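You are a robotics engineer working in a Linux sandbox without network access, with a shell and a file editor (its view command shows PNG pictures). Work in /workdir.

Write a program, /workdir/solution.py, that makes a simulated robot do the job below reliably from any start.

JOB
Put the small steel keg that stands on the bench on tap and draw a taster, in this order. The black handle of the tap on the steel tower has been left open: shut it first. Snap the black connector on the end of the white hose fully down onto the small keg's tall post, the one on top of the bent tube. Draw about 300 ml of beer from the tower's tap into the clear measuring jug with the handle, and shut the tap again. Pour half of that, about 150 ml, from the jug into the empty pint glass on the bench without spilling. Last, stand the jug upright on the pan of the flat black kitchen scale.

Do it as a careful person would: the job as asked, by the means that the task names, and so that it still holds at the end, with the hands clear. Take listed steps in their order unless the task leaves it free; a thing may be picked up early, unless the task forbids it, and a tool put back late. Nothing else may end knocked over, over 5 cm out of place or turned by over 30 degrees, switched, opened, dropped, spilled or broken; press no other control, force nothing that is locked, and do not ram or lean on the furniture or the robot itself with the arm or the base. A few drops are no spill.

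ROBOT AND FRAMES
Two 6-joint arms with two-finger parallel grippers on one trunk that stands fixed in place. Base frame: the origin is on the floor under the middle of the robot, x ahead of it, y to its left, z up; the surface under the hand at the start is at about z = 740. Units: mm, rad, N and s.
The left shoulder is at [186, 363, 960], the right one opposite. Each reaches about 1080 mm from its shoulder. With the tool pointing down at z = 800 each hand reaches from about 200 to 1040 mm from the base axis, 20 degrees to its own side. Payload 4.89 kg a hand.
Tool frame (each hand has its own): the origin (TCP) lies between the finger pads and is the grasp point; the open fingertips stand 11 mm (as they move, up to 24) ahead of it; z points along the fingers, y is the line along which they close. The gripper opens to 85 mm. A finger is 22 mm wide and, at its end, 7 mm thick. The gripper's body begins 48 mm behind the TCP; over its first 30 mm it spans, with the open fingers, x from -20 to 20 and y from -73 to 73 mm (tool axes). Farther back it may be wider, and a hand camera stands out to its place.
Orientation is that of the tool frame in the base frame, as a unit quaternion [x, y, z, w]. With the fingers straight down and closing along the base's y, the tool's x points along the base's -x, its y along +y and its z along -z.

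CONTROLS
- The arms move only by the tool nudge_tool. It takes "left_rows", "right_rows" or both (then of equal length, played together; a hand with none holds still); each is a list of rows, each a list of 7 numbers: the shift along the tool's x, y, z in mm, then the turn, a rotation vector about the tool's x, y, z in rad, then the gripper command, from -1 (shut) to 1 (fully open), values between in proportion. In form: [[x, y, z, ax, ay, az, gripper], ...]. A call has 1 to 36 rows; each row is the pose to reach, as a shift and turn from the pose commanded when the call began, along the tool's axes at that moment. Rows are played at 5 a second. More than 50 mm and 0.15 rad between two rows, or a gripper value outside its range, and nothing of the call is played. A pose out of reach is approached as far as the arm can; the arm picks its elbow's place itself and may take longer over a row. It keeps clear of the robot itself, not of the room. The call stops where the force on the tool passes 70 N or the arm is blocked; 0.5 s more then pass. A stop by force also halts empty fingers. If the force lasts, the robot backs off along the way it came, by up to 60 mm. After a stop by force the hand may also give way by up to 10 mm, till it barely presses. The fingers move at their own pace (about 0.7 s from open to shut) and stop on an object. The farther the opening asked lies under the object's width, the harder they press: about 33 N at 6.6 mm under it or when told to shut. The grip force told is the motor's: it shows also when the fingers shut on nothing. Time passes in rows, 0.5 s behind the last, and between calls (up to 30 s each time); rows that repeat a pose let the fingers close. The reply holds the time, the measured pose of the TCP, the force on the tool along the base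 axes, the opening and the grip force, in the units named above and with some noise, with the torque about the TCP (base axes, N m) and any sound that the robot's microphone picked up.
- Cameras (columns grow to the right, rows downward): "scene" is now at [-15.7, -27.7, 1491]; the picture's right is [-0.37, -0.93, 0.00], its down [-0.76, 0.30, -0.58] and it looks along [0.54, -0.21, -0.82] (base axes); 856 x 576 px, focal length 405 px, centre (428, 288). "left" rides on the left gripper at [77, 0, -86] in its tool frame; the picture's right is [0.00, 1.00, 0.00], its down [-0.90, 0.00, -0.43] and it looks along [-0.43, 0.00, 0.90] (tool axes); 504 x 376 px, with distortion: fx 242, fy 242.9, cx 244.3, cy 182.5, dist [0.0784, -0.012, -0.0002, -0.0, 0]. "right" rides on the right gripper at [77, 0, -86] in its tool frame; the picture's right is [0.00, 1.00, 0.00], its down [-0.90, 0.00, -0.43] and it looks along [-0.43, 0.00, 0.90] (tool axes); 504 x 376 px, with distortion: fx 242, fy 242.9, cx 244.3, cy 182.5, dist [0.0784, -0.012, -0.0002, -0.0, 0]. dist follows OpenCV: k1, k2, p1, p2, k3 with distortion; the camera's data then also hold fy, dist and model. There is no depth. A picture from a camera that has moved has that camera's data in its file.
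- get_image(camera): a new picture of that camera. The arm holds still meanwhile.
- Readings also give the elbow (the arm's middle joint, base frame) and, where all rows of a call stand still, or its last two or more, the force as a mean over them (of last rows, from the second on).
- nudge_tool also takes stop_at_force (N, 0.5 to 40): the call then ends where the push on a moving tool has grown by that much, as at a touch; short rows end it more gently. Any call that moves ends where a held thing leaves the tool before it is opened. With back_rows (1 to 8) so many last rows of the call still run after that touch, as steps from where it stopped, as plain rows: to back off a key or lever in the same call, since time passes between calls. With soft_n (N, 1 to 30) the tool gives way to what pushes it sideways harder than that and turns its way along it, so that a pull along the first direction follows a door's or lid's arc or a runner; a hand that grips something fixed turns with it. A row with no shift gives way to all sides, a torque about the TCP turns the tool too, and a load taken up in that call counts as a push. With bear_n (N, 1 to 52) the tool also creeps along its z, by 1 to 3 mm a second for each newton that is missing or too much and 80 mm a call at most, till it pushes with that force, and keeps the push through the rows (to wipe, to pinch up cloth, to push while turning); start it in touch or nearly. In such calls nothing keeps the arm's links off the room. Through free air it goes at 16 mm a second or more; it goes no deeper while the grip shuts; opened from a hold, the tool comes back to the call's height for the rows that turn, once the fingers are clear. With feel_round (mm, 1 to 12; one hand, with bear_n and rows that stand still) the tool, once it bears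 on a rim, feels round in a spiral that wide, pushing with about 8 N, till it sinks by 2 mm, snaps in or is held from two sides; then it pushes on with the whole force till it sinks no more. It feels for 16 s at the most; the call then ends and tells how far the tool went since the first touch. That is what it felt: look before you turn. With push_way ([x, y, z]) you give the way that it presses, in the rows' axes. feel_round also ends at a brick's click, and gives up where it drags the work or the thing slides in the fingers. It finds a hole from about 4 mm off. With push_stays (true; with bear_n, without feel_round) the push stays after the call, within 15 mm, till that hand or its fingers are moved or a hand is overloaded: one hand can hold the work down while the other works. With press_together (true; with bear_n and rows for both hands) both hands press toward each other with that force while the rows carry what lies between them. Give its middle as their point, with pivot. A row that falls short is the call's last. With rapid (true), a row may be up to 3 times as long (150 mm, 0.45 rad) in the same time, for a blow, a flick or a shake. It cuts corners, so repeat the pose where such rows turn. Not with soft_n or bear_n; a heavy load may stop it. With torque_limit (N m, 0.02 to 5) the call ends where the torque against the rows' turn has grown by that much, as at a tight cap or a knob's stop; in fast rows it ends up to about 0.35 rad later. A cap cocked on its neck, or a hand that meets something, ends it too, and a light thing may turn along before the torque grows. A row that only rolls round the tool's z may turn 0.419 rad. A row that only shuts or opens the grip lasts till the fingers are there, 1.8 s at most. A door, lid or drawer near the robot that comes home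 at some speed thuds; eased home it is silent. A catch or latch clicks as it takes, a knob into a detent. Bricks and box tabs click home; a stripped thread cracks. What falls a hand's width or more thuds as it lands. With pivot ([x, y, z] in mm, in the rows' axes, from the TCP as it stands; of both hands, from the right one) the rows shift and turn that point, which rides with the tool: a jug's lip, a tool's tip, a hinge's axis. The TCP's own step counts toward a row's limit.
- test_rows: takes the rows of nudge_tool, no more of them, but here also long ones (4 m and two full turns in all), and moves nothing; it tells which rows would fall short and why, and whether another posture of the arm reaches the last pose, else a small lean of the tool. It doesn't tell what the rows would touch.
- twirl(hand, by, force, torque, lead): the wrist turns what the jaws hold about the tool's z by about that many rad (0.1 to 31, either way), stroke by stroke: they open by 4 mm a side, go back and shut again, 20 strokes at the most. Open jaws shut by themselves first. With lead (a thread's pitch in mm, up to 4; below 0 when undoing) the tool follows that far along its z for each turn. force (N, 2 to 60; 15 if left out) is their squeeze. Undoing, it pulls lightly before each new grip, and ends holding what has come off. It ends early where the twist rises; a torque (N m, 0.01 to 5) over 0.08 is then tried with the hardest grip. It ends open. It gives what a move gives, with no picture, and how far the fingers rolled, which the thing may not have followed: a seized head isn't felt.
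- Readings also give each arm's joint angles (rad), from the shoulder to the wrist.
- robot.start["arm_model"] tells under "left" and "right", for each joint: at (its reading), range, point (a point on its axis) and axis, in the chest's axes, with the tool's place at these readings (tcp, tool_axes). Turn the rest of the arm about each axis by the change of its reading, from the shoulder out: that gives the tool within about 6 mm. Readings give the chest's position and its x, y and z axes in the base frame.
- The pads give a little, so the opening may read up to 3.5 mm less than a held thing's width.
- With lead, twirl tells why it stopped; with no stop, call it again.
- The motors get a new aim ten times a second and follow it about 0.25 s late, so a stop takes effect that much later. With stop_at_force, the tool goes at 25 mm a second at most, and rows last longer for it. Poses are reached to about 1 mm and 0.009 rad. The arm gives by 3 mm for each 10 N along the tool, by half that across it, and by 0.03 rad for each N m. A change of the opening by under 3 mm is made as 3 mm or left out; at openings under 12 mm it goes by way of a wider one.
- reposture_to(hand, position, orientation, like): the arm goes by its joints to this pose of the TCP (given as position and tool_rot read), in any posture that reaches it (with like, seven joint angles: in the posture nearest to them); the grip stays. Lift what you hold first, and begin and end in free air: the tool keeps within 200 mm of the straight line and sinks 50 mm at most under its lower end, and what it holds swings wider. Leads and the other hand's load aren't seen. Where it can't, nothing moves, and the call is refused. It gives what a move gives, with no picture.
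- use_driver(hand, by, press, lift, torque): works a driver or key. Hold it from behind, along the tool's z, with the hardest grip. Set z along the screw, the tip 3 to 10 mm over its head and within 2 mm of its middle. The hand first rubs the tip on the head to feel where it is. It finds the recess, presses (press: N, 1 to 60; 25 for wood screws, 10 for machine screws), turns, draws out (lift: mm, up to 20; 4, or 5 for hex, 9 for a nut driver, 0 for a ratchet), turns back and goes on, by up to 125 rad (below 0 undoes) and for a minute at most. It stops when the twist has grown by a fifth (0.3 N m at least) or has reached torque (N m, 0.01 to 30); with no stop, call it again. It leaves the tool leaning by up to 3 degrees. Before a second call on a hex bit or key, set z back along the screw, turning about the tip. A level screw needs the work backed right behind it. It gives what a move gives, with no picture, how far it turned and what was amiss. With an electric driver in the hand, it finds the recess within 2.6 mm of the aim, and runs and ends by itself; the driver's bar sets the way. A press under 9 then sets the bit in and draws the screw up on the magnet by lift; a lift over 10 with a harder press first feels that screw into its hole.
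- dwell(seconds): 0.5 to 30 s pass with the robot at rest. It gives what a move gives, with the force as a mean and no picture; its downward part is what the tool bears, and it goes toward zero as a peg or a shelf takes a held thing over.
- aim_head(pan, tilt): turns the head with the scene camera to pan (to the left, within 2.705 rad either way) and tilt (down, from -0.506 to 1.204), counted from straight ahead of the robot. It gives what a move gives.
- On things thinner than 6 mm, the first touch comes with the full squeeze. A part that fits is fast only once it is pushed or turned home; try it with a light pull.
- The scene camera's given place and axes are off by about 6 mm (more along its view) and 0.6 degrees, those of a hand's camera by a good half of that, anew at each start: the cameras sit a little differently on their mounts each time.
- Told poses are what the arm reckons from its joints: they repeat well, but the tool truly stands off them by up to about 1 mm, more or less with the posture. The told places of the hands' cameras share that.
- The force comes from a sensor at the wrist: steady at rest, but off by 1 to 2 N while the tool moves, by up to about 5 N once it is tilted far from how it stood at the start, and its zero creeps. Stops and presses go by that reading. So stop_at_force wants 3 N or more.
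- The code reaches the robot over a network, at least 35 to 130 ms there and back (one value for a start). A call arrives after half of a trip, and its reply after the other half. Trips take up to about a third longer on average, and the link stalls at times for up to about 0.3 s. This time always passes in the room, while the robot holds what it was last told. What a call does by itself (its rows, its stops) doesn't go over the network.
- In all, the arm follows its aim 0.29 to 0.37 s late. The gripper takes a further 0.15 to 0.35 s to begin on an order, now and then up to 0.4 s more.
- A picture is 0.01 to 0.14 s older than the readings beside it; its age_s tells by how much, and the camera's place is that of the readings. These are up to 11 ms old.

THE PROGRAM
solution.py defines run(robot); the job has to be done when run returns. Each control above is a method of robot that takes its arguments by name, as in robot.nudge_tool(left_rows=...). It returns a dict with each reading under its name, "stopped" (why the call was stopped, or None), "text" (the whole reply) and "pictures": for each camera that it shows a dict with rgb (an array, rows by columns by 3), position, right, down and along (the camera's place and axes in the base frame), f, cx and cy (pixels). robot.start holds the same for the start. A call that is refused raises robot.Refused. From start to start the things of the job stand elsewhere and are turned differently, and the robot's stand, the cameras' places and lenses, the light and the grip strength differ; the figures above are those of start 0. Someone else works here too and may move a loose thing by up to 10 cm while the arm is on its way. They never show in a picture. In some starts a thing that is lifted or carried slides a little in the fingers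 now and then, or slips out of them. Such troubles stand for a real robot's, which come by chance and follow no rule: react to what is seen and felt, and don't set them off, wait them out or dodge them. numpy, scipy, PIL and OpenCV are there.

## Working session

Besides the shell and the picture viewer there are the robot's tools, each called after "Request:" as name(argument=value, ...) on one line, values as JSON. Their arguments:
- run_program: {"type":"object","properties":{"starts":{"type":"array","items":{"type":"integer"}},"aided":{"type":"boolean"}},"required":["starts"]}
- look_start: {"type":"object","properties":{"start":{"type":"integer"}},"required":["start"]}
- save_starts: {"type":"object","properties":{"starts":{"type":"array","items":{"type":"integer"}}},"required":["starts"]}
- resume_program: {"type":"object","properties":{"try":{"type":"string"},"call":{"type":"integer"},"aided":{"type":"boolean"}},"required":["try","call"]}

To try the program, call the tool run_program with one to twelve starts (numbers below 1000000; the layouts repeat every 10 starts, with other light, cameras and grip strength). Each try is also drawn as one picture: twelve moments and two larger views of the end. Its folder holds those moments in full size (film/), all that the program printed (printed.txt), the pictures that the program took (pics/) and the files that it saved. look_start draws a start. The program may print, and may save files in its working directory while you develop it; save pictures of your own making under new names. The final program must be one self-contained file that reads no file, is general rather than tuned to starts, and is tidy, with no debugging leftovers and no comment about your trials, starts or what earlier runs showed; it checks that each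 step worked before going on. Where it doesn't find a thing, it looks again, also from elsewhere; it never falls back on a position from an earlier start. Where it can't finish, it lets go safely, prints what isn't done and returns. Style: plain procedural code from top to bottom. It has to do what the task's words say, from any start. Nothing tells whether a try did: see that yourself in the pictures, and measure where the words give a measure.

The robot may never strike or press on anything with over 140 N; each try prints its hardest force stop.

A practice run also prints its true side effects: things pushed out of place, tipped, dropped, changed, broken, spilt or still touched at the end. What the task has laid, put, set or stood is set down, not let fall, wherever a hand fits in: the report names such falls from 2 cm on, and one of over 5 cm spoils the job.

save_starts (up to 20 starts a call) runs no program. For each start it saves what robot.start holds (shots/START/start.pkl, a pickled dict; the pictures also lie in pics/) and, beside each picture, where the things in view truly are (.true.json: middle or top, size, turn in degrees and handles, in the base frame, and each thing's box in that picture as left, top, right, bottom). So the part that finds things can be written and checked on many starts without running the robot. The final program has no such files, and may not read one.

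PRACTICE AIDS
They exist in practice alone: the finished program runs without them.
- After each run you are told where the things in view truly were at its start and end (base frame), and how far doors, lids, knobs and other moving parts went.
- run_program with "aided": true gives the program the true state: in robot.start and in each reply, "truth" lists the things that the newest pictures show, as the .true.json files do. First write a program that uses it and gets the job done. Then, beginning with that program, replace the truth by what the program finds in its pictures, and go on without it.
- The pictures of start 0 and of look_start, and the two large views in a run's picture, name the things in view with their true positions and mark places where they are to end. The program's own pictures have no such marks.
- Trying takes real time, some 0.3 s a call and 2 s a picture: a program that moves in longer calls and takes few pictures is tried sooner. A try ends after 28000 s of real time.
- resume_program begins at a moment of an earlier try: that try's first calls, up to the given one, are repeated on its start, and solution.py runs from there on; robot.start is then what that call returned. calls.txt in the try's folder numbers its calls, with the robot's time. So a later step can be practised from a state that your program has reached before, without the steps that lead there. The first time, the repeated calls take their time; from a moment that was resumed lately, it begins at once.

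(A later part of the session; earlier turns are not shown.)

```bash
cd /workdir && sed -n 420,600p src/d_steps.py; cat src/e_run.py; cat src/x_dbg.py; cat src/b.sh; cat src/final.py
```

```text
            if (room_for(hand, [hovering(foot, swung)], found['hold']) > 18
                    and max(room_to_grip(taker, foot, swung, side) for side in (1, -1)) > 18):
                return foot, swung
    raise RuntimeError('there is no free place for the jug')


def stand_jug(robot, hand, foot, angle):
    return convey(robot, hand, foot, angle) and lower_jug(robot, hand, foot, angle)


def rest_jug(robot, hand):
    """Frees the hand: stands the jug on the nearest safe place or, if it has left the grip, draws back from it."""
    for _ in range(6):
        if hand not in loads:
            return
        foot, angle = jug_place(hand)
        if readings[hand + '_width'] > 35:
            places = found['jug'], free_spot(hand, foot, angle, hand)
            stand_jug(robot, hand, *min(places, key=lambda place: np.linalg.norm((place[0] - foot)[:2])))
            log('rested', *found['jug'])
        else:
            show(hand, 'GONE')
            release_jug(robot, hand, np.array([*foot[:2], BENCH]), angle)
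    require(hand not in loads, 'the jug cannot be set down')


# ---------------------------------------------------------------- drawing and pouring

def under_tap(angle, out=0):
    """The jug's foot with the spout over its far half, or drawn out from there by its handle."""
    pivot, axes = found['tap']
    return (pivot - SPOUT_AHEAD * axes[:, 0]) * [1, 1, 0] + (22 + out) * heading(angle) + (BENCH + TRAY_HEIGHT) * Z


def tray_plan(hold):
    """The most room that this hold leaves to push the jug under the spout, and the handle's heading that gives it."""
    def room(angle):
        way = [standing(under_tap(angle, out) + 16 * Z, angle) for out in (0, 50, 100)]
        return min(room_for('left', way, hold, ['spout', 'tap']), room_for('left', way[2:], hold))

    return max((room(angle), angle) for angle in tap_yaw() + np.radians(np.arange(100, 230, 10)))


def jug_to_tray(robot):
    for _ in range(8):
        if take_jug(robot, 'left', lambda hold: min(25, tray_plan(hold)[0])):
            _, angle = tray_plan(found['hold'])
            if stand_jug(robot, 'left', under_tap(angle), angle):
                glide(robot, 'left', *over_jug(*found['jug'], found['side']))
                if jug_is_there(robot, 'left'):
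                    return
        rest_jug(robot, 'left')
    raise RuntimeError('the jug does not stand under the tap')


def draw_beer(robot):
    find_glass(robot)
    jug_to_tray(robot)
    for attempt in range(5):
        foot = found['jug'][0]
        reach_for_tap(robot, 0)
        if attempt < 1 and not rim_is_there(robot, JUG_RADIUS, foot + JUG_RIM * Z, 0.08):
            find_jug(robot, 'left')
            if np.linalg.norm(found['jug'][0] - foot) > 10:
                jug_to_tray(robot)
        elif grip_tap(robot, 0) and run_tap(robot, TASTER):
            return
        else:
            shut_tap(robot, find_tap(robot))
    raise RuntimeError('the tap does not open')


def pour_pose(angle, lift, tilt):
    """The jug's pose, tilted by so many degrees with its lip at the glass. It starts beside the glass, or lifted."""
    axes = turn(Z, angle) @ turn(Y, -np.radians(tilt))
    back = np.interp(tilt, [0, 20, 40, 52, 62, 90], [64 - 0.4 * lift, 46 - 0.2 * lift, 24, 14, 12, 10])
    rise = np.interp(tilt, [0, 20, 40, 52, 62, 90], [26 + lift, 36 + 0.6 * lift, 40 + 0.15 * lift, 36, 29, 25])
    return found['glass'] + back * heading(angle) + rise * Z - axes @ [-JUG_LIP, 0, JUG_HEIGHT], axes


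def pour_plan(hold):
    """The best way to pour with this hold, as its merit, the heading of the jug's handle and the lift at the start."""
    def merit(angle, lift):
        poses = [pour_pose(angle, lift, tilt) for tilt in np.linspace(0, HALF_TILT + 5, 11)]
        room = room_for('left', poses, hold, ['glass'])
        drawback = 12 + lift / 30 if lift else clutter(poses[0][0]) / 2
        return min(room, 22) - drawback + 3 * np.cos(angle - found['jug'][1]) if room > 0 else -np.inf

    return max((merit(angle, lift), angle, lift) for angle in np.arange(36) * np.pi / 18 for lift in (0, 50, 170))


def pour(robot, angle, lift):
    """Tilts the jug over the glass until only half of the taster can stay in it. False if that was broken off."""
    tilt, done, before = 0, False, grams_borne(robot, 'left')
    for goal in (25, 50, 56, 60, 63, 66, HALF_TILT):
        tilts, tilt = np.linspace(tilt, goal, 7)[1:], goal
        if not carry(robot, 'left', [pour_pose(angle, lift, each) for each in tilts]):
            break
    else:
        note(robot.dwell(seconds=8))
        done = True
    tilts = np.linspace(tilt, 0, int(tilt / 4) + 2)[1:]
    play(robot, 'left', [hold_pose(*pour_pose(angle, lift, each), found['hold']) for each in tilts])
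    found['poured'] += before - grams_borne(robot, 'left')
    log('poured', found['poured'])
    return done


def jug_to_glass(robot):
    """Stands the jug beside the glass, so that the pour can follow on a fresh look and a fresh grip."""
    find_glass(robot)
    _, angle, lift = max(pour_plan(fresh_hold(side)) for side in (1, -1))
    for _ in range(8):
        if take_jug(robot, 'left'):
            require(found['contents'] > TASTER / 2, 'the jug is too light to hold the taster')
            if stand_jug(robot, 'left', *free_spot('left', pour_pose(angle, lift, 0)[0], angle, 'left')):
                return
        rest_jug(robot, 'left')
    raise RuntimeError('the jug does not get to the glass')


def pour_half(robot):
    """A pour that the weight in the hand does not confirm is made once more, which cannot take too much."""
    jug_to_glass(robot)
    found['poured'], pours = 0, 0
    for _ in range(8):
        find_glass(robot)
        if take_jug(robot, 'left', lambda hold: pour_plan(hold)[0]):
            merit, angle, lift = pour_plan(found['hold'])
            log('pour heading', np.degrees(angle), lift, merit, clutter(pour_pose(angle, lift, 0)[0]))
            require(merit > -np.inf, 'there is no room to pour')
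            if convey(robot, 'left', pour_pose(angle, lift, 0)[0], angle) and pour(robot, angle, lift):
                pours += 1
                if found['poured'] > TASTER / 6 or pours > 1:
                    return
        rest_jug(robot, 'left')
    raise RuntimeError('the pour was broken off too often')


def hand_over_jug(robot):
    """The left hand stands the jug where the right one can take it."""
    for _ in range(8):
        if ('left' in loads or take_jug(robot, 'left')) and stand_jug(
                robot, 'left', *free_spot('left', BETWEEN_ARMS, jug_place('left')[1], 'right')):
            require(park(robot, 'left'), 'the left arm cannot get out of the way')
            return
        rest_jug(robot, 'left')
    raise RuntimeError('the jug does not get to the right hand')


def jug_to_scale(robot):
    hand_over_jug(robot)
    for _ in range(8):
        find_scale(robot)
        if take_jug(robot, 'right'):
            pan, hold = pan_centre(), found['hold']
            angle = max(np.arange(24) * np.pi / 12, key=lambda a: min(40, room_for('right', [hovering(pan, a)], hold))
                        - 3 * wrist_roll('right', pan, a, hold))
            if (convey(robot, 'right', pan, angle) and scale_is_there(robot)
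                    and lower_jug(robot, 'right', pan, angle) and jug_is_on_scale(robot)):
                return
        rest_jug(robot, 'right')
    raise RuntimeError('the jug is not on the scale')


# ---------------------------------------------------------------- the job

def first_shut_tap(robot):
    shut_tap(robot, find_tap(robot))
    park(robot, 'left')


def clear_hand(robot, hand):
    """Sets down what the hand still holds, and takes it out of the way."""
    try:
        if loads.get(hand) is PLUG_BALLS:
            put_plug_back(robot)
        rest_jug(robot, hand)
        park(robot, hand)
    except Exception as trouble:
        print('The %s hand is not clear: %s.' % (hand, trouble))


def run(robot):
    note(robot.start)
    for hand in SIDE:
        aims[hand], grips[hand] = pose(hand), 1.0
    steps = [('look over the bench', survey), ('shut the tap', first_shut_tap), ('connect the keg', connect_keg),
             ('draw the taster', draw_beer), ('pour half into the glass', pour_half),
             ('stand the jug on the scale', jug_to_scale)]
    try:
        require(park(robot, 'left') and park(robot, 'right'), 'the arms cannot get out of the way')
        while steps:
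            steps[0][1](robot)
            steps.pop(0)
        display(robot)
    except Exception as trouble:
        print('Stopped: %s. Not done: %s.' % (trouble, '; '.join(name for name, _ in steps)))
        log(__import__('traceback').format_exc())
        show('left')
        show('right')
    for hand in SIDE:
        clear_hand(robot, hand)
import pickle,time
np.set_printoptions(precision=2,suppress=True,linewidth=250)
DATA=[]; LAST={}
np.set_printoptions(legacy='1.25')
def log(*a): print('%.0f'%readings['time_s'],*[round(float(x),2) if isinstance(x,(float,np.floating)) else x for x in a],file=open('log.txt','a'))
def log_truth(r): LAST.update(r)
def show(h,tag='',when=True):
    if not when: return
    r=readings; log(tag,'p',r[h+'_position'],'F',r[h+'_contact_force'],'w',r[h+'_width'],(r['stopped'] or '')[11:330 if tag in('feel','push') else 60].replace('the force on the tool',''),[l for l in r['text'].split('\n') if l.startswith('heard') or 'reach' in l] or '')
def things():
    T=LAST.get('truth',[]); T=T['things'] if isinstance(T,dict) else T
    return {t['name']:t for t in T}
def keep(tag,*pics):
    for pic in pics: keep1(tag,pic)
def keep1(tag,pic):
    n=len(DATA); cv2.imwrite('d%03d.png'%n,pic['rgb'][...,::-1])
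    DATA.append(dict(tag=tag,pic={k:v for k,v in pic.items() if k!='rgb' and isinstance(k,str)},truth=things(),r={k:v for k,v in readings.items() if k not in('pictures','truth','text','arm_model')},found=pickle.loads(pickle.dumps({k:v for k,v in found.items() if k not in('views','spots')})),mounts=dict(mounts)))
    pickle.dump(DATA,open('data.pkl','wb'))
def display(robot):
    for v in look_at(robot,'right',pan_centre()-90*X,300,[0,0.5,-0.5],1.5): keep('display',v)
#!/bin/bash
cd /workdir/src; ./mk.sh a_motion.py x_dbg.py b_match.py b_models.py c_find.py d_steps.py e_run.py; cd ..; python3 -c "import solution" && wc -l solution.py
import re,ast,sys
s='\n\n'.join(open('/workdir/src/'+f).read().strip('\n')+'\n' for f in ('a_motion.py','b_match.py','b_models.py','c_find.py','d_steps.py','e_run.py'))
s=re.sub(r'^ *(log|log_truth|show|keep|display)\(.*\n','',s,flags=re.M)
s=re.sub(r'\n{4,}','\n\n\n',s)
t=ast.parse(s)
names=[n.id for n in ast.walk(t) if isinstance(n,ast.Name) and isinstance(n.ctx,ast.Load)]
defs=[n.name for n in t.body if isinstance(n,ast.FunctionDef)]+[x.id for n in t.body if isinstance(n,ast.Assign) for x in ast.walk(n.targets[0]) if isinstance(x,ast.Name)]+[(a.asname or a.name) for n in t.body if isinstance(n,(ast.Import,ast.ImportFrom)) for a in n.names]
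print('unused',[d for d in defs if d not in names], 'dupes',[d for d in set(defs) if defs.count(d)>1])
import builtins
for f in t.body:
    if isinstance(f,ast.FunctionDef):
        st={n.id for n in ast.walk(f) if isinstance(n,ast.Name) and isinstance(n.ctx,ast.Store)}|{a.arg for n in ast.walk(f) if isinstance(n,ast.arguments) for a in n.args+[x for x in (n.kwarg,n.vararg) if x]}|{n.name for n in ast.walk(f) if isinstance(n,(ast.FunctionDef,ast.ExceptHandler)) and n is not f}
        ld={n.id for n in ast.walk(f) if isinstance(n,ast.Name) and isinstance(n.ctx,ast.Load)}
        if ld-st-set(defs)-set(dir(builtins)): print('UNDEFINED',f.name,ld-st-set(defs)-set(dir(builtins)))
        if st-ld-{'_'}: print('unused local',f.name,st-ld-{'_'})
        if st&set(defs): print('shadows',f.name,st&set(defs))
for k,l in enumerate(s.split('\n')):
    if len(l)>120: print('long',k+1,len(l),l.strip()[:60])
open(sys.argv[1],'w').write(s); print(s.count('\n'),'lines')
```

```bash
cd /workdir && cat src/c_find.py
```

```text
# ---------------------------------------------------------------- looking

def snapshot(robot, hand):
    reply = robot.get_image(camera=hand)
    log_truth(reply)
    return {name: np.array(value) for name, value in reply['pictures'][hand].items() if name in VIEW_DATA}


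def picture(robot, hand):
    """A picture at rest. The camera's place is corrected by what its view of the fingers has shown."""
    note(robot.dwell(seconds=0.5))
    view = {**snapshot(robot, hand), 'opening': readings[hand + '_width']}
    if hand in mounts:
        view['position'] = view['position'] - pose(hand)[1] @ mounts[hand]['error']
    return view


def held_view(robot, hand):
    """A picture in the tool's frame, for what the fingers hold."""
    return {**snapshot(robot, hand), **mounts[hand]}


def calibrate(hand, views, poses):
    """Finds how far the hand's camera sits from its told place, from the open fingers in several pictures."""
    views = [seen_from(view, *tool) for view, tool in zip(views, poses)]
    mount = {name: np.mean([view[name] for view in views], axis=0) for name in ('position', 'right', 'down', 'along')}
    bare = [{**view, **mount} for view in views]
    for view in bare:
        view.pop('opening')
    error, _ = match(bare, fingers_model, np.zeros(3), [12, 10.5, 16.5], [1.5] * 3)
    log('calibrate', hand, error, _)
    mounts[hand] = {**mount, 'position': mount['position'] - error, 'error': error}


def wide_views(robot, hand, shift=0):
    """Pictures of the hand's half of the bench from high above it."""
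    set_grip(robot, hand, 85)
    views, poses = [], []
    for ahead, aside, height, lean in LOOKOUTS:
        place = np.array([ahead + shift, -SIDE[hand] * (aside - shift), height], float)
        if travel(robot, hand, place, turn(Y, -lean) @ frame(-Z, -X)):
            views.append(picture(robot, hand))
            poses.append(pose(hand))
            keep('survey', views[-1])
    require(views and park(robot, hand), 'the %s arm cannot look over the bench' % hand)
    if hand not in mounts:
        calibrate(hand, views, poses)
        for view, (_, axes) in zip(views, poses):
            view['position'] = view['position'] - axes @ mounts[hand]['error']
    return views


def look_at(robot, hand, target, distance, azimuths, elevation):
    """A list with a picture of the target from the first of these directions where the hand has room, if any."""
    for azimuth in azimuths:
        sight = np.cos(elevation) * heading(azimuth) - np.sin(elevation) * Z
        for roll in (0, 0.8, -0.8, 1.6, -1.6, np.pi):
            axes = frame(sight, -heading(azimuth) - Z) @ turn(Z, roll) @ turn(Y, CLEAR_VIEW)
            place = target - distance * sight - axes @ CAMERA_AT
            if clearance(hand, inverse(hand, place, axes), loads.get(hand)) > 30 and travel(robot, hand, place, axes):
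                return [picture(robot, hand)]
    return []


def look_down(robot, hand, target, distance, elevation=1.45):
    ahead = np.arctan2(*(target - ARM_BASE[hand])[1::-1])
    views = look_at(robot, hand, target, distance, ahead + np.array([0, 0.6, -0.6, 1.3, -1.3, 3.1]), elevation)
    return views or look_at(robot, hand, target, distance, ahead + np.array([0, 0.6, -0.6]), elevation - 0.45)


# ---------------------------------------------------------------- what is known to be in the way

def mark_keg(foot):
    found['keg'] = foot
    obstacles['keg'] = [(*foot[:2], KEG_RADIUS + 9, 0, foot[2] + KEG_HEIGHT + 28)]
    obstacles['post'] = [(*foot[:2], 70, 0, foot[2] + POST_HEIGHT + 10)]


def mark_post(figures):
    tip, axis = figures[:3], np.array([*figures[3:], np.sqrt(1 - figures[3:] @ figures[3:])])
    found['post'] = tip, axis
    obstacles['post'] = [(*found['keg'][:2], 60, 0, tip[2] - 95), (*tip[:2], 22, 0, tip[2])]


def mark_tap(pivot, angle):
    axes = turn(Z, angle)
    found['tap'] = pivot, axes

    def column(ahead, aside, radius, bottom, top):
        return (*(pivot + axes @ [ahead, aside, 0])[:2], radius, pivot[2] + bottom, pivot[2] + top)

    obstacles['tap'] = [column(80, 0, 42, -300, 38), column(15, 0, 22, -45, 15), column(0, 0, 14, 0, 104)]
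    obstacles['open handle'] = [column(-25, 0, 30, 20, 100)]
    obstacles['spout'] = [column(-SPOUT_AHEAD + 8, 0, 16, -80, -10)]
    obstacles['gas supply'] = [column(45, 270, 75, -300, 260), column(0, 215, 45, -300, 110),
                               column(-50, 185, 40, -300, -60)]


def mark_jug(foot, angle):
    found['jug'] = foot, angle
    obstacles['jug'] = [(*foot[:2], JUG_RADIUS + 8, 0, foot[2] + JUG_HEIGHT),
                        (*(foot + 85 * heading(angle))[:2], 20, 0, foot[2] + JUG_HEIGHT - 12)]


def mark_glass(rim):
    found['glass'] = rim
    obstacles['glass'] = [(*rim[:2], GLASS_RADIUS + 4, 0, rim[2])]


# ---------------------------------------------------------------- finding the things

def search(views, thing):
    """The likeliest places of a thing anywhere on the bench, as figures with their fit."""
    model, height, turns, spans, steps, reach = {
        'keg': (keg_model, 0, [], [], [12, 12, 0], 3),
        'tap': (tap_model, TAP_HEIGHT, [0, TAP_OPEN], [0.7, 0], [12, 12, 0, 0.35, 0], 2.5),
        'jug': (ring_model(JUG_RADIUS), JUG_RIM, [], [], [6, 6, 0], 2),
        'glass': (ring_model(GLASS_RADIUS), GLASS_HEIGHT, [], [], [6, 6, 0], 2),
        'scale': (scale_model, PAN_HEIGHT, [0], [3.1], [24, 24, 0, 0.26], 4),
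        'plug': (lump_model, PLUG_RADIUS, [0], [1.57], [7, 7, 0, 0.52], 2)}[thing]
    eyes = np.array([view['position'][1] for view in views])
    guess = np.array([580, (eyes.min() + eyes.max()) / 2, BENCH + height, *turns])
    return matches(views, model, guess, [400, np.ptp(eyes) / 2 + 220, 0, *spans], steps, reach, 8)


def survey(robot):
    """Finds the things of the job, roughly, and the bare places between them."""
    views = []
    for shift, least in ((0, 0.2), (70, 0.17), (-50, 0.12)):
        views += wide_views(robot, 'left', shift) + wide_views(robot, 'right', shift)
        (keg, keg_fit), (tap, tap_fit) = search(views, 'keg')[0], search(views, 'tap')[0]
        log('survey', keg, keg_fit, tap, tap_fit)
        if min(keg_fit, tap_fit) > least:
            break
    else:
        raise RuntimeError('the keg or the tap is not to be seen')
    mark_keg(keg)
    mark_tap(tap[:3], tap[3])
    rough = {thing: search(views, thing)[0] for thing in ('jug', 'glass', 'scale')}
    log(rough)
    found['glass'], found['scale'] = rough['glass'][0], rough['scale'][0]
    found['jug'] = np.array([*rough['jug'][0][:2], BENCH]), 0.0
    lumps = [figures for figures, _ in search([view for view in views if view['position'][1] < 0], 'plug')]
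    found['plug'] = next((lump for lump in lumps if np.linalg.norm(lump[:3] - found['scale'][:3]) > 130), lumps[0])
    find_jug(robot, 'left')
    find_glass(robot)
    places = [keg, tap[:3] - 150 * heading(tap[3]), found['jug'][0], found['glass'], found['scale'][:3] - 60 * X]
    found['spots'] = bare_spots(views, [place[:2] for place in places])


def bare_spots(views, places):
    """Points, in the area that these places span, round which the pictures show nothing but the bench's wood."""
    low, high = np.min(places, axis=0) - 60, np.max(places, axis=0) + 60
    grid = np.dstack(np.broadcast_arrays(*np.ogrid[low[0]:high[0]:5, low[1]:high[1]:5], BENCH))
    votes = 0
    for view in views:
        pixels = project(view, grid)
        seen, colour = in_sight(view, pixels), sample(layer(view, 'any', 1.5), pixels)
        if seen.sum() > 300:
            usual = np.percentile(colour[seen], 60, axis=0)
            wood = np.all(colour[..., :2] > usual[:2] / 2, axis=2) & (np.abs(colour[..., 2] - usual[2]) < 0.25)
            votes = votes + seen * (wood - 0.4)
    bare = cv2.erode(np.uint8(votes > 0), cv2.getStructuringElement(cv2.MORPH_ELLIPSE, (23, 23)), borderValue=0)
    return grid[::4, ::4][bare[::4, ::4] > 0]


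def locate(robot, hand, thing, place, distance, fit_to, least, elevation=1.45):
    """Looks where a thing was last seen, then all over the hand's half of the bench, and last straight at it."""
    others = [np.array([x, -SIDE[hand] * y, place[2]]) for x in range(270, 900, 150) for y in (-100, 130, 360, 590)]
    others.sort(key=lambda other: np.linalg.norm(other - place))
    for target, far in [(place, distance), (place, 1.4 * distance)] + [(other, 1.2 * distance) for other in others]:
        for _ in range(3):
            views = look_down(robot, hand, target, far, elevation)
            figures, fit = fit_to(views, target) if views else (target, 0)
            keep(thing, *views)
            log(thing, target, figures, fit)
            centred = np.linalg.norm(figures[:2] - target[:2]) < 40
            if centred and fit > least:
                return figures
            if centred or fit < 0.5 * least:
                break
            target, far = np.array([*figures[:2], place[2]]), distance
    raise RuntimeError('the %s is not to be found' % thing)


def standing_jug(views, near):
    """The jug on the bench, or raised as on the drip tray, and how well it fits."""
    rim, _ = max((match(views, ring_model(JUG_RADIUS), [*near[:2], floor + JUG_RIM], [120, 120, 0], [3, 3, 0], 2.5)
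                  for floor in (BENCH, BENCH + TRAY_HEIGHT)), key=lambda pair: pair[1])
    return match(views, jug_model, [*(rim - JUG_RIM * Z), 0], [3, 3, 0, np.pi], [1.5, 1.5, 0, 0.08])


def find_jug(robot, hand):
    foot = found['jug'][0]
    elevation = 1.45 if foot[2] < BENCH + 5 else 1.25
    figures = locate(robot, hand, 'jug', foot + JUG_HEIGHT * Z, 260, standing_jug, 0.25, elevation)
    mark_jug(figures[:3], figures[3])


def jug_is_there(robot, hand):
    """From just above the jug: whether it stands where it was thought to. Corrects its place."""
    (foot, angle), side = found['jug'], found['side']
    view, grip = picture(robot, hand), foot + turn(Z, angle) @ JUG_GRIP
    keep('jugnear', view)
    figures, fit = match([view], rim_arc_model(12 * side, 88 * side), [*grip, angle, 0, 0], [15, 15, 0, 0, 0, 0],
                         [1.5, 1.5, 0, 0, 0, 0], 3.5)
    log('jugnear', figures[:3] - grip, fit)
    if fit < 0.4 or np.linalg.norm(figures[:3] - grip) > 12:
        return False
    mark_jug(foot + figures[:3] - grip, angle)
    return True


def jug_in_hand(robot, hand):
    """The tool's pose in the frame of the jug that it holds, or None if the jug has gone."""
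    if readings[hand + '_width'] < 35:
        return None
    grip, axes = fresh_hold(found['side'])
    view = held_view(robot, hand)
    keep('jughand', view)
    figures, fit = match([seen_from(view, 0 * Z, axes.T)], rim_arc_model(24 * found['side'], 72 * found['side']),
                         [1.5, 0, -15, 0, -0.03, 0], [0, 0, 27, 0, 0.06, 0], [0.3, 0.3, 1, 0, 0.02, 0], 3.5)
    log('held', figures, fit)
    if fit < 0.3:
        return found['hold']
    sag = turn(Y, (figures[4] - JUG_SAG) / 2)
    return grip - sag.T @ figures[:3], sag.T @ axes


def standing_glass(views, near):
    return match(views, ring_model(GLASS_RADIUS), near, [120, 120, 0], [3, 3, 0], 2.5)


def find_glass(robot):
    mark_glass(locate(robot, 'left', 'glass', found['glass'], 250, standing_glass, 0.35))


def rim_is_there(robot, radius, rim, least):
    """Whether the left hand's camera shows a rim of this radius where it was thought to be."""
    view = picture(robot, 'left')
    keep('watch', view)
    place, fit = match([view], ring_model(radius), rim, [12, 12, 0], [2, 2, 0], 2.5)
    log('watch', place - rim, fit)
    return fit > least and np.linalg.norm(place - rim) < 8


def jug_is_on_scale(robot):
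    """From aside, since the rim does not show against the black pan: whether the jug stands upright on it."""
    pan, angle = pan_centre(), found['jug'][1]
    for elevation in (0.8, 0.6):
        for view in look_down(robot, 'right', pan + JUG_HEIGHT * Z, 280, elevation):
            keep('final', view)
            _, fit = match([view], jug_model, [*pan, angle], [30, 30, 0, 0], [2, 2, 0, 0.05])
            log('final', fit)
            if fit > 0.15:
                return True
    return False


def lying_scale(views, near):
    return match(views, scale_model, [*near, 0], [120, 120, 0, np.pi], [8, 8, 0, 0.08], 4)


def find_scale(robot):
    found['scale'] = locate(robot, 'right', 'scale', found['scale'][:3], 380, lying_scale, 0.45)


def scale_is_there(robot):
    """From above the scale: whether it lies where it was thought to."""
    view = picture(robot, 'right')
    keep('scalenear', view)
    figures, fit = match([view], scale_model, found['scale'], [110, 110, 0, 0.5], [4, 4, 0, 0.05], 4)
    log('scalenear', figures, fit)
    return fit > 0.3 and np.linalg.norm(figures[:2] - found['scale'][:2]) < 15


def pan_centre():
    return found['scale'][:3] + PAN_AHEAD * heading(found['scale'][3])


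def tap_yaw():
    return np.arctan2(found['tap'][1][1, 0], found['tap'][1][0, 0])


def find_tap(robot):
    """Finds the tap exactly, from two sides. Returns how far it is open."""
    for distance in (270, 340):
        pivot, yaw = found['tap'][0], tap_yaw()
        views = [view for azimuths in ([0.25, 0.1, 0.4], [-0.6, -0.4, -0.8]) for view in
                 look_at(robot, 'left', pivot - 20 * heading(yaw) - 10 * Z, distance, yaw + np.array(azimuths), 0.75)]
        if len(views) == 2:
            keep('tap', *views)
            figures, fit = match(views, tap_model, [*pivot, yaw, 0.28], [12, 12, 0, 0.1, 0.28], [3, 3, 0, 0.05, 0.07])
            log('tap', figures, fit)
            if fit > 0.3:
                mark_tap(figures[:3], figures[3])
                return figures[4]
    raise RuntimeError('the tap handle is not to be seen')


def tap_angle(robot):
    pivot, yaw = found['tap'][0], tap_yaw()
    for azimuths in ([-0.6, -0.4], [-0.8, -0.9], [0.5, 0.3]):
        for view in look_at(robot, 'left', pivot + 40 * Z, 250, yaw + np.array(azimuths), 0.75):
            keep('tapangle', view)
            figures, fit = match([view], handle_model, [*pivot, yaw, 0.28], [0, 0, 0, 0, 0.4], [0.7, 0.7, 0.3, 0, 0.04])
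            log('tapangle', figures, fit)
            if fit > 0.35:
                return figures[4]
    raise RuntimeError('the tap handle is not to be seen')


def insert_axes():
    """Tool axes at the post: x along it, and z the way that leaves elbow and wrist farthest from stretched."""
    tip, axis = found['post']

    def ease(axes):
        q = inverse('right', tip + 60 * axis, axes)
        return -1 if q is None else min(q[2], 1.5 * q[4])

    return max((frame(np.cross(np.cross(axis, heading(a)), axis), axis) for a in np.radians(np.arange(100, 180, 5))),
               key=ease)


def post_figures():
    tip, axis = found['post']
    return np.array([*tip, *axis[:2]])


def post_from_afar(robot, least):
    """Looks at the keg's top from two sides. False if the tall post does not show well enough."""
    top = found['keg'] + (POST_HEIGHT - 30) * Z
    views = [view for azimuth in (1.6, 2.2)
             for view in look_at(robot, 'right', top, 240, azimuth + np.array([0, -0.15, 0.15, -0.3]), 0.35)]
    if len(views) < 2:
        return False
    keep('postfar', *views)
    keg, _ = match(views, lambda figures, eye: post_model(post_on_keg(figures), eye), [*found['keg'], 0],
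                   [12, 12, 6, np.pi], [4, 4, 3, 0.12])
    figures, fit = match(views, post_model, post_on_keg(keg[None])[0], [2, 2, 6, 0, 0], [2, 2, 2, 0.03, 0.03])
    log('postfar', figures, fit)
    if fit > least:
        mark_post(figures)
    return fit > least


def post_from_near(robot):
    """Corrects the post's place from close by, with the hand turned as it will bring the connector."""
    tip, axes, views = found['post'][0], insert_axes(), []
    for shift in ([0, -50, -70], [0, 45, -70], [10, 0, -45]):
        move = glide if views else travel
        if move(robot, 'right', tip + axes @ shift, axes):
            views.append(picture(robot, 'right'))
            keep('post', views[-1])
    if views:
        glide(robot, 'right', aims['right'][0] - 50 * axes[:, 2])
    if len(views) < 3:
        return False
    figures, fit = match(views, post_model, post_figures(), [9, 9, 6, 0.06, 0.06], [1.5, 1.5, 1.5, 0.03, 0.03])
    log('post', figures, fit)
    if fit > 0.5:
        mark_post(figures)
    return fit > 0.5


def find_post(robot):
    set_grip(robot, 'right', 85)
    for shift, least in ((40, 0.58), (80, 0.53), (-40, 0.48)):
        if post_from_afar(robot, least) and post_from_near(robot):
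            return
        mark_keg(search(wide_views(robot, 'right', shift), 'keg')[0][0])
    raise RuntimeError('the tall post is not to be seen')


def post_is_there(robot):
    """With the connector over the post: whether the post's tip shows below it."""
    view = picture(robot, 'right')
    keep('postheld', view)
    view.pop('opening')
    _, fit = match([view], tip_model, post_figures(), [4, 4, 0, 0, 0], [1, 1, 0.3, 0, 0])
    log('postheld', fit)
    return fit > 0.35


def lying_plug(views, near):
    """The connector on the bench, with its barb to either side, and how well it fits."""
    return max((match(views, plug_model, [*near, 0, 0, roll], [120, 120, 0, np.pi, 0, 0], [5, 5, 0, 0.26, 0, 0], 2.5)
                for roll in (0, np.pi)), key=lambda pair: pair[1])


def find_plug(robot):
    found['plug'] = locate(robot, 'right', 'connector', found['plug'][:3], 240, lying_plug, 0.45)


def plug_is_there(robot):
    """From just above the connector: whether it lies where it was thought to. Corrects its place."""
    view = picture(robot, 'right')
    keep('plugnear', view)
    figures, fit = match([view], plug_model, found['plug'], [12, 12, 0, 0.3, 0, 0], [2, 2, 0, 0.1, 0, 0])
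    log('plugnear', figures, fit)
    if fit < 0.4 or np.linalg.norm(figures[:2] - found['plug'][:2]) > 10:
        return False
    found['plug'] = figures
    return True


def plug_in_hand(robot):
    """The connector's pose in the tool's frame, as figures, or None if it has turned in the fingers or has gone."""
    if not 17 < readings['right_width'] < 30:
        return None
    view, figures = held_view(robot, 'right'), found['grip'].copy()
    keep('plughand', view)
    slide, fit = match([view], mouth_model(figures[:3]), [0], [12], [0.5])
    if fit > 0.45 and abs(slide[0]) > 1.5:
        figures[:3] = slid(figures[:3], slide)
    log('plughand', slide, fit, figures, score([view], plug_model, figures[None], 2.5))
    return figures if score([view], plug_model, figures[None], 2.5)[0] > 0.13 else None


def plug_depth(robot):
    """How far down the post the connector is seen to be, or None if it is not seen there."""
    view = seen_from(picture(robot, 'right'), found['post'][0], aims['right'][1])
    keep('seated', view)
    figures, fit = match([view], plug_model, [0, 0, 0, 0, 0, found['grip'][5]], [24, 2, 0, 0, 0, 0.6],
                         [1.5, 2, 0.2, 0.02, 0, 0.3])
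    log('seated', figures, fit)
    return COLLAR - figures[0] if fit > 0.25 else None
```

```bash
cd /workdir && cat src/b_match.py src/b_models.py; cat tmp/mock.py; cat tmp/t_rand.py
```

```text
# ---------------------------------------------------------------- matching outlines to pictures

def project(view, points):
    offset = points - view['position']
    depth = np.maximum(offset @ view['along'], 1)
    x, y = offset @ view['right'] / depth, offset @ view['down'] / depth
    k1, k2, p1, p2, k3 = view['dist']
    r2 = np.minimum(x * x + y * y, 3)
    gain = 1 + r2 * (k1 + r2 * (k2 + r2 * k3))
    x, y = x * gain + 2 * p1 * x * y + p2 * (r2 + 2 * x * x), y * gain + p1 * (r2 + 2 * y * y) + 2 * p2 * x * y
    return np.stack([view['cx'] + view['f'] * x, view['cy'] + view['fy'] * y], axis=-1)


def seen_from(view, place, axes):
    """The view with its camera's place and axes told in another frame."""
    return {**view, 'position': (view['position'] - place) @ axes,
            **{name: view[name] @ axes for name in ('right', 'down', 'along')}}


def sample(image, pixels):
    flat = np.clip(pixels, -9, 9999).astype(np.float32).reshape(len(pixels), -1, 2)
    values = cv2.remap(image, flat, None, cv2.INTER_LINEAR, borderMode=cv2.BORDER_REPLICATE)
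    return values.reshape(pixels.shape[:-1] + image.shape[2:])


def layer(view, kind, reach):
    """The picture as brightness, colour or warmth (wood is warm, steel is not), blurred to suit the reach."""
    if (kind, reach) not in view:
        rgb = cv2.GaussianBlur(view['rgb'].astype(np.float32), (0, 0), 0.5 * reach)
        grey = rgb.mean(axis=2)
        warmth = (rgb[..., 0] - rgb[..., 2]) / (grey + 20)
        black, light = np.percentile(grey, [0.5, 75])
        rgb, grey = (rgb - black) / (light - black), (grey - black) / (light - black)
        layers = {'steel': 1.5 * warmth, 'black': np.minimum(rgb.max(axis=2), 0.6),
                  'any': np.dstack([grey, 1.5 * warmth, 3 * (rgb[..., 1] - grey)])}
        view[kind, reach] = layers.get(kind, grey).astype(np.float32)
    return view[kind, reach]


def seen_as(view, strokes):
    """Where the strokes lie in the picture, and the way across each of them, out of the body."""
    ends = project(view, strokes)
    along = ends[..., 1, :] - ends[..., 0, :]
    return ends.mean(axis=-2), along[..., ::-1] * [-1, 1] / (np.linalg.norm(along, axis=-1, keepdims=True) + 1e-6)


def in_sight(view, pixels):
    """Whether the pixels lie in the picture and not behind the fingers."""
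    inside = np.all((pixels > 1) & (pixels < np.array(view['rgb'].shape[1::-1]) - 2), axis=-1)
    if 'opening' in view:
        inside &= (pixels[..., 1] < FINGER_ROW) | (np.abs(pixels[..., 0] - view['cx']) < 0.75 * view['opening'])
    return inside


def evidence(view, middle, across, kind, reach):
    """How well (up to 1) the picture shows a thin dark line there, or the edge of a dark, a steel or any body."""
    reach = max(reach, 3.5) if kind == 'band' else reach
    image = layer(view, kind, reach)
    if kind in ('line', 'band'):
        sides = np.minimum(sample(image, middle + 2 * reach * across), sample(image, middle - 2 * reach * across))
        contrast = 2 * (sides - sample(image, middle)) / (sides + 0.15)
    else:
        contrast = sample(image, middle + reach * across) - sample(image, middle - reach * across)
        if kind == 'any':
            contrast = np.linalg.norm(contrast, axis=-1)
    return in_sight(view, middle) * contrast / (np.abs(contrast) + 0.15)


def score(views, model, figures, reach):
    """The mean evidence for each row of figures. A stroke out of sight counts as half a stroke without any."""
    total = count = 0
    for view in views:
        for kind, strokes in model(figures, view['position']):
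            middle, across = seen_as(view, strokes)
            total = total + evidence(view, middle, across, kind, reach).sum(axis=1)
            count = count + (0.5 + 0.5 * in_sight(view, middle)).sum(axis=1)
    return total / count


def refine(views, model, figures, steps, reach):
    """Draws each stroke to the best edge near it by robust least squares. A step is the doubt about a figure."""
    guess = figures
    for span in (2 * reach, 1.5 * reach, 2.5, 2, 1.5, 1.5):
        shifts, trials = np.linspace(-span, span, 21), figures + np.vstack([0 * steps, np.diag(steps / 10)])
        slopes, misses, trust = [], [], []
        for view in views:
            for kind, strokes in model(trials, view['position']):
                middle, across = seen_as(view, strokes)
                probes = middle[0] + shifts[:, None, None] * across[0]
                strength = evidence(view, probes, across[0], kind, max(1, span / 3))
                peak = np.maximum(strength - 0.9 * strength.max(axis=0), 0) + 1e-9
                misses.append(shifts @ peak / peak.sum(axis=0))
                trust.append(np.maximum(strength.max(axis=0), 0) ** 2 * (strength.argmax(axis=0) % 20 > 0))
                slopes.append(10 * ((middle[1:] - middle[0]) * across[0]).sum(axis=-1).T)
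        slopes, misses, trust, change = np.vstack(slopes), np.hstack(misses), np.hstack(trust), 0 * steps
        for _ in range(4):
            weighed = slopes.T * trust / (1 + (3 * (misses - slopes @ change) / span) ** 2)
            change = np.linalg.solve(weighed @ slopes + 0.05 * np.eye(len(steps)),
                                     weighed @ misses + 0.05 * (guess - figures) / (steps + 1e-9))
        figures = figures + change * steps
    return figures


def matches(views, model, guess, spans, steps, reach, count):
    """The best sets of figures within the spans round the guess, each with how well it fits the views, best first."""
    guess, steps = np.array(guess, float), np.array(steps, float)
    counts = np.round(np.array(spans) / (steps + 1e-9))
    cells = np.stack(np.meshgrid(*[np.arange(-n, n + 1) for n in counts]), axis=-1).reshape(-1, len(steps))
    scores = np.hstack([score(views, model, guess + some * steps, reach)
                        for some in np.array_split(cells, len(cells) // 2000 + 1)])
    fits = []
    while len(fits) < count and scores.max() > -1:
        cell = cells[scores.argmax()]
        scores[np.abs(cells - cell).max(axis=1) <= 2] = -1
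        fits.append(refine(views, model, guess + cell * steps, steps, reach))
    return sorted(zip(fits, score(views, model, np.array(fits), 0.75 * reach)), key=lambda pair: -pair[1])


def match(views, model, guess, spans, steps, reach=2.0):
    return matches(views, model, guess, spans, steps, reach, 5)[0]


def strokes_along(corners, length):
    """The line through the corners (rows of coordinates), cut into strokes of about this length."""
    corners = np.array(corners, float)
    points = np.vstack([np.linspace(a, b, max(1, round(np.linalg.norm(b - a) / length)), endpoint=False)
                        for a, b in zip(corners, corners[1:])] + [corners[-1]])
    return np.stack([points[:-1], points[1:]], axis=1)


def arc(radius, height, start=0, end=360, count=32):
    angles = np.radians(np.linspace(start, end, count + 1))
    return strokes_along(np.column_stack([radius * np.cos(angles), radius * np.sin(angles), 0 * angles + height]), 1e9)


def placed(strokes, origin, axes):
    """The strokes of a body's own frame at each of many places and axes."""
    return origin[:, None, None] + (strokes.reshape(-1, 3) @ np.swapaxes(axes, -1, -2)).reshape(-1, len(strokes), 2, 3)


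def turned(rotations):
    return Rotation.from_rotvec(rotations).as_matrix()


def facing(origin, axis, eye):
    """Axes for bodies of revolution: z along the axis, and -y toward the eye, so that x is the side of the outline."""
    axis = np.broadcast_to(axis, origin.shape)
    side = np.cross(axis, eye - origin)
    side /= np.linalg.norm(side, axis=-1, keepdims=True)
    return np.stack([side, np.cross(axis, side), axis], axis=-1)


def flanks(profile, length):
    """Both sides of the outline of a body of revolution, from its profile of (radius, height) going up."""
    right = strokes_along([(radius, 0, height) for radius, height in profile], length)
    return np.vstack([right, right[:, ::-1] * [-1, 1, 1]])


def silhouette(profile, origin, axis, eye, length):
    """The flanks and both ends of a body of revolution."""
    axes = facing(origin, axis, eye)
    parts = [placed(flanks(profile, length), origin, axes)]
    for (radius, height), start in ((profile[-1], 30), (profile[0], 210)):
        mirror = np.where((((eye - origin) * axis).sum(axis=1) > height)[:, None, None], 1, [1, -1, 1])
        end = arc(radius, height, start, start + 120, round(2 * radius / length) + 1)
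        parts.append(placed(end, origin, axes * mirror))
    return np.hstack(parts)


def posed(figures):
    """Place and axes from figures that are x, y, z, heading, pitch and roll."""
    return figures[:, :3], Rotation.from_euler('ZYX', figures[:, 3:6]).as_matrix()


# ---------------------------------------------------------------- the outlines of the things
# A model takes rows of figures and the camera's place. It gives the strokes of the outline, by their kind of evidence.

def fingers_model(figures, eye):
    """The tips of the open fingers in the tool's frame. Figures: their shift."""
    one = strokes_along([(9.6, 50.7, 0), (9.6, 50.7, 10), (9.6, 42.5, 10), (-9.6, 42.5, 10), (-9.6, 42.5, -4)], 2)
    return [('dark', np.vstack([one, one[:, ::-1] * [1, -1, 1]]) + figures[:, None, None])]


def upright(figures):
    """Place and axes from figures that begin with x, y, z and a heading."""
    return figures[:, :3], turned(np.outer(figures[:, 3], Z))


def box(ahead, length, width, height):
    """The sides of a level rectangle, without its corners."""
    sides = [strokes_along([turn(Z, k * np.pi / 2) @ [0.5, y, 0] for y in (-0.4, 0.4)], 0.11) for k in range(4)]
    return np.vstack(sides) * [length, width, 0] + [ahead, 0, height]


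def keg_model(figures, eye):
    """Figures: the middle of its foot."""
    axes = facing(figures, Z, eye)
    outline = np.vstack([arc(110, KEG_HEIGHT, 0, 180, 14), arc(KEG_RADIUS, 3, 180, 360, 14),
                         flanks([(106, 30), (106, KEG_HEIGHT - 30)], 25)])
    return [('steel', placed(outline, figures, axes)),
            ('dark', placed(arc(100, KEG_HEIGHT, 0, 360, 20), figures, axes))]


def handle_model(figures, eye):
    """The tap's handle. Figures: its pivot, the heading away from the spout, and how far it is open."""
    pivot, axes = upright(figures)
    lever = (axes @ turned(np.outer(figures[:, 4], -Y)))[..., 2]
    outline = np.vstack([flanks([(6.3, 20), (10.8, 94)], 5), arc(10.8, 101, 20, 160, 5)])
    return [('dark', placed(outline, pivot, facing(pivot, lever, eye)))]


def tap_model(figures, eye):
    """The handle with the tower and the drip tray."""
    pivot, axes = upright(figures)
    tower, outline = pivot + 80 * axes[..., 0], np.vstack([flanks([(38, -200), (38, 20)], 25), arc(39, 37, 0, 180, 10)])
    return handle_model(figures, eye) + [('any', placed(outline, tower, facing(tower, Z, eye))),
                                         ('dark', placed(box(-55, 136, 168, -267), pivot, axes))]


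def scale_model(figures, eye):
    """Figures: the middle of its top and its heading, away from the display."""
    return [('black', placed(box(0, 219, 168, 0), *upright(figures))),
            ('dark', placed(box(-85, 26, 60, 0)[::2, ::-1], *upright(figures)))]


def ring_model(radius):
    """A thin dark rim. Figures: its middle."""
    return lambda figures, eye: [('line', arc(radius, 0, count=36) + figures[:, None, None])]


def jug_rim(start, end, count):
    rim = arc(1, 0, start, end, count)
    from_lip = np.abs(np.arctan2(rim[..., 1:2], -rim[..., :1]))
    return rim * (JUG_RADIUS + (JUG_LIP - JUG_RADIUS) * np.exp(-(from_lip / 0.3) ** 2)) + JUG_RIM * Z


def jug_model(figures, eye):
    """The rim with its lip, and the end of the handle. Figures: the middle of the foot and the handle's heading."""
    lines = [jug_rim(-140, 140, 40), jug_rim(140, 220, 24), strokes_along([(97.5, -8, 117), (97.5, 8, 117)], 1.2)]
    return [('line', placed(np.vstack(lines), *upright(figures)))]


def plug_model(figures, eye):
    """The connector with its hose barb. Figures: the pose of its collar, x toward its top and y along the barb."""
    collar, axes = posed(figures)
    profile = [(13, -COLLAR), (13, COLLAR), (10, 11), (10, 34), (13, 35), (13, 41), (12, 42.3)]
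    barb = collar + 26 * axes[..., 0]
    return [('dark', silhouette(profile, collar, axes[..., 0], eye, 3.5)),
            ('dark', placed(flanks([(6.5, 13), (6.5, 23), (0, 24.5)], 2), barb, facing(barb, axes[..., 1], eye)))]


def slid(collar, slides):
    """Where a held connector's collar is after a slide: out of the fingers or, below zero, down its own axis."""
    return collar + slides * np.where(slides > 0, Z, X)


def mouth_model(collar):
    """The near edge of a held connector's mouth, in the tool's frame. Figure: its slide."""
    edge = arc(13, -COLLAR, 220, 320, 10)
    return lambda slides, eye: [('dark', placed(edge, slid(collar, slides), facing(slid(collar, slides), X, eye)))]


def lump_model(figures, eye):
    """The connector from afar. Figures: its middle and its heading."""
    middle, axes = upright(figures)
    return [('black', silhouette([(12, -26), (12, 26)], middle, axes[..., 0], eye, 9))]


def leaning(figures):
    """Place and axis from figures that are x, y, z and how far the axis leans along x and y."""
    return figures[:, :3], np.column_stack([figures[:, 3:], np.sqrt(1 - (figures[:, 3:] ** 2).sum(axis=1))])


def tip_model(figures, eye):
    """The tall post with its O-ring and its nut. Figures: its tip and its lean."""
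    tip, axis = leaning(figures)
    axes = facing(tip, axis, eye)
    return [('any', placed(flanks([(9, -34), (9, -22)], 4), tip, axes)),
            ('any', silhouette([(7.5, -18), (7.25, 0)], tip, axis, eye, 3)[:, :-6]),
            ('line', placed(arc(7.3, -2.5, 220, 320, 6), tip, axes))]


def post_model(figures, eye):
    """The tall post with the straight part of its tube."""
    tip, axis = leaning(figures)
    tube = flanks([(4.75, -95), (4.75, -39)], 6)
    return tip_model(figures, eye) + [('any', placed(tube, tip, facing(tip, axis, eye)))]


def post_on_keg(figures):
    """The post's figures from the keg's foot and the heading that the tube is bent to."""
    foot, axes = upright(figures)
    return np.hstack([foot + 42 * axes[..., 0] + POST_HEIGHT * Z, 0.285 * axes[:, :2, 0]])


def rim_arc_model(start, end):
    """The arc of the jug's rim that a hand's camera sees from close by. Figures: the pose of the point to grip."""
    rim = jug_rim(start, end, 24) - JUG_GRIP
    return lambda figures, eye: [('band', placed(rim, *posed(figures)))]


import sys,pickle,time,glob,numpy as np
exec(''.join(open('/workdir/src/'+f).read() for f in ('a_motion.py','b_match.py','b_models.py','c_find.py','d_steps.py','e_run.py')))
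np.set_printoptions(precision=2,suppress=True,linewidth=200)
L=[((0,0),(270,73,-116),(571,159)),((0,0),(295,171,-3),(437,501)),((0,0),(391,264,172),(623,167)),((100,-50),(363,298,36),(709,122)),((0,50),(319,505,-82),(468,266)),((50,50),(323,135,150),(586,205)),((0,0),(271,222,-61),(619,170)),((50,0),(302,342,78),(522,216)),((50,0),(400,184,-90),(680,378)),((0,0),(301,327,11),(440,464))]
def setj(h,p,R):
    q=inverse(h,p,R)
    if q is None: LOG.append('!!IK'); q=joints(h)
    readings[h+'_joint angles']=np.insert(q,2,0); aims[h]=p,R; readings[h+'_position']=p; readings[h+'_tool_rot']=Rotation.from_matrix(R).as_quat()
LOG=[];TRACE=[];CNT=[0]
def log(*a):
    if a[0] in('convey',): LOG.append('%s@%d,s%d,q%.1f>%s'%(np.round(a[1][:2]).astype(int),a[2]%360,found['side'],joints('left' if 'left' in loads else 'right')[5],a[3]))
    if a[0]=='pour heading': LOG.append('pour%d/L%d/%d/c%d'%a[1:])
def show(*a): pass
def play(robot,hand,poses,**o):
    for p,R in poses:
        if o.get('stop_at_force')==7 and hand in loads and jug_pose(hand,(p,R))[0][2]<739: return False
        setj(hand,p,R)
        if hand in loads: TRACE.append((*jug_pose(hand)[0],jug_place(hand)[1],clearance(hand,joints(hand),loads[hand],['bench','glass'] if jug_pose(hand)[1][2,2]<0.99 else ['bench'])))
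    return True
def set_grip(robot,hand,w): readings[hand+'_width']=max(w,49)
def grams_borne(robot,hand): CNT[0]+=1; return (1000-80*CNT[0])*(hand in loads)
def picture(*a): return {}
def find_jug(robot,hand): require(look_down(robot,hand,found['jug'][0]+145*Z,260,1.45 if found['jug'][0][2]<745 else 1.25),'no look jug')
def find_glass(robot): require(look_down(robot,'left',found['glass'],250),'no look glass')
def find_scale(robot): require(look_down(robot,'right',found['scale'][:3],380),'no look scale')
jug_is_there=rim_is_there=scale_is_there=jug_is_on_scale=lambda *a:True
def jug_in_hand(robot,hand): return found['hold']
class R:
    def dwell(s,**k): return {}
def world(off,jug,glass,spots):
    for d in (obstacles,found,loads): d.clear()
    o=np.array([*off,0.]); mark_keg(o+[508,-45,740]); mark_tap(o+[820,150,1023],0); obstacles.pop('open handle')
    mark_post(np.array([*(o+[476.6,-72.9,1209.6]),-0.23,-0.17])); tip,axis=found['post']
    for h in SIDE: setj(h,np.array([330.0,-430*SIDE[h],1330]),frame(-Z,-X))
    hose=tip-80*insert_axes()[:,1]
    obstacles['post'][1:] = [(*(tip + 20 * axis)[:2], 25, 0, tip[2] + 45), (*hose[:2], 55, 0, tip[2] + 30)]
    a=np.radians(jug[2]); mark_jug(np.array([*jug[:2],740.])-15.5*heading(a),a); mark_glass(np.array([*glass,889.]))
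    found['scale']=np.array([*(o+[339,-470,758]),0]); found['spots']=spots
def go(l,spots):
    world(*l,spots); CNT[0]=0; LOG.clear(); TRACE.clear(); t=time.time(); s0=found['jug'][0]
    try:
        jug_to_tray(R()); reach_for_tap(R(),0); pour_half(R()); jug_to_scale(R())
    except RuntimeError as e: LOG.append('FAIL '+str(e))
    T=np.array(TRACE+[(0,0,0,0,99)]); print(l,' '.join(LOG),'minroom %.0f high %d/%d %.0fs'%(T[:,4].min(),(T[:,2]>790).sum(),len(T),time.time()-t),flush=True)
    im=np.full((480,640,3),255,np.uint8); px=lambda p:(int(320-p[1]*0.5),int(520-p[0]*0.5))
    for s in spots: cv2.circle(im,px(s),2,(170,220,170),-1)
    for n in obstacles:
        for c in obstacles[n]: cv2.circle(im,px(c),int(c[2]*0.5),(120,120,120),1)
    for k,t in enumerate(T[:-1]):
        c=(255,0,0) if t[2]>790 else (0,0,255); cv2.circle(im,px(t),2,c,-1)
        if k%6==0: cv2.line(im,px(t),px(t[:3]+50*heading(t[3])),c,1)
    return im
if __name__=='__main__':
    S=pickle.load(open('spots.pkl','rb')); ims=[go(L[k],S[k]) for k in eval(sys.argv[1])]
    from cam import sheet; sheet(ims,4,'v.png',0.75)
import mock
from mock import *
import traceback
S=pickle.load(open('spots.pkl','rb'))
U=np.vstack([S[k]-[*L[k][0],0] for k in range(10)]); U=np.unique(np.round(U/20)*20,axis=0); U[:,2]=740; U=U[U[:,0]<680]
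U=U[np.linalg.norm(U[:,:2]-[508,-45],axis=1)>160]
rng=np.random.default_rng(int(sys.argv[1]))
def jih(robot,hand):
    g,a=found['hold']
    if rng.random()<0.04: g=g+[0,0,rng.uniform(3,10)]
    f=fresh_hold(found['side']); sag=turn(Y,-rng.uniform(0.02,0.07)); return g,sag.T@f[1]
mock.jug_in_hand=jih
mock.grams_borne=lambda robot,hand:500*(hand in loads)
n=0
while n<int(sys.argv[2]):
    off=np.array([rng.choice([0,0,50,100]),rng.choice([-50,0,0,50])])
    g=np.array([rng.uniform(420,660),rng.uniform(150,510)]); j=np.array([rng.uniform(260,420),rng.uniform(60,510)])
    if np.linalg.norm(g-j)<175 or np.linalg.norm(j-[508,-45])<250 or np.linalg.norm(g-[508,-45])<200 or np.linalg.norm(g-[545,505])<90: continue
    n+=1; sp=U[np.linalg.norm(U[:,:2]-g,axis=1)>50]+[*off,0]
    try: go((tuple(map(int,off)),(*map(int,j+off),int(rng.uniform(-180,180))),tuple(map(int,g+off))),sp)
    except Exception: print('CRASH',off,j,g); traceback.print_exc()
```

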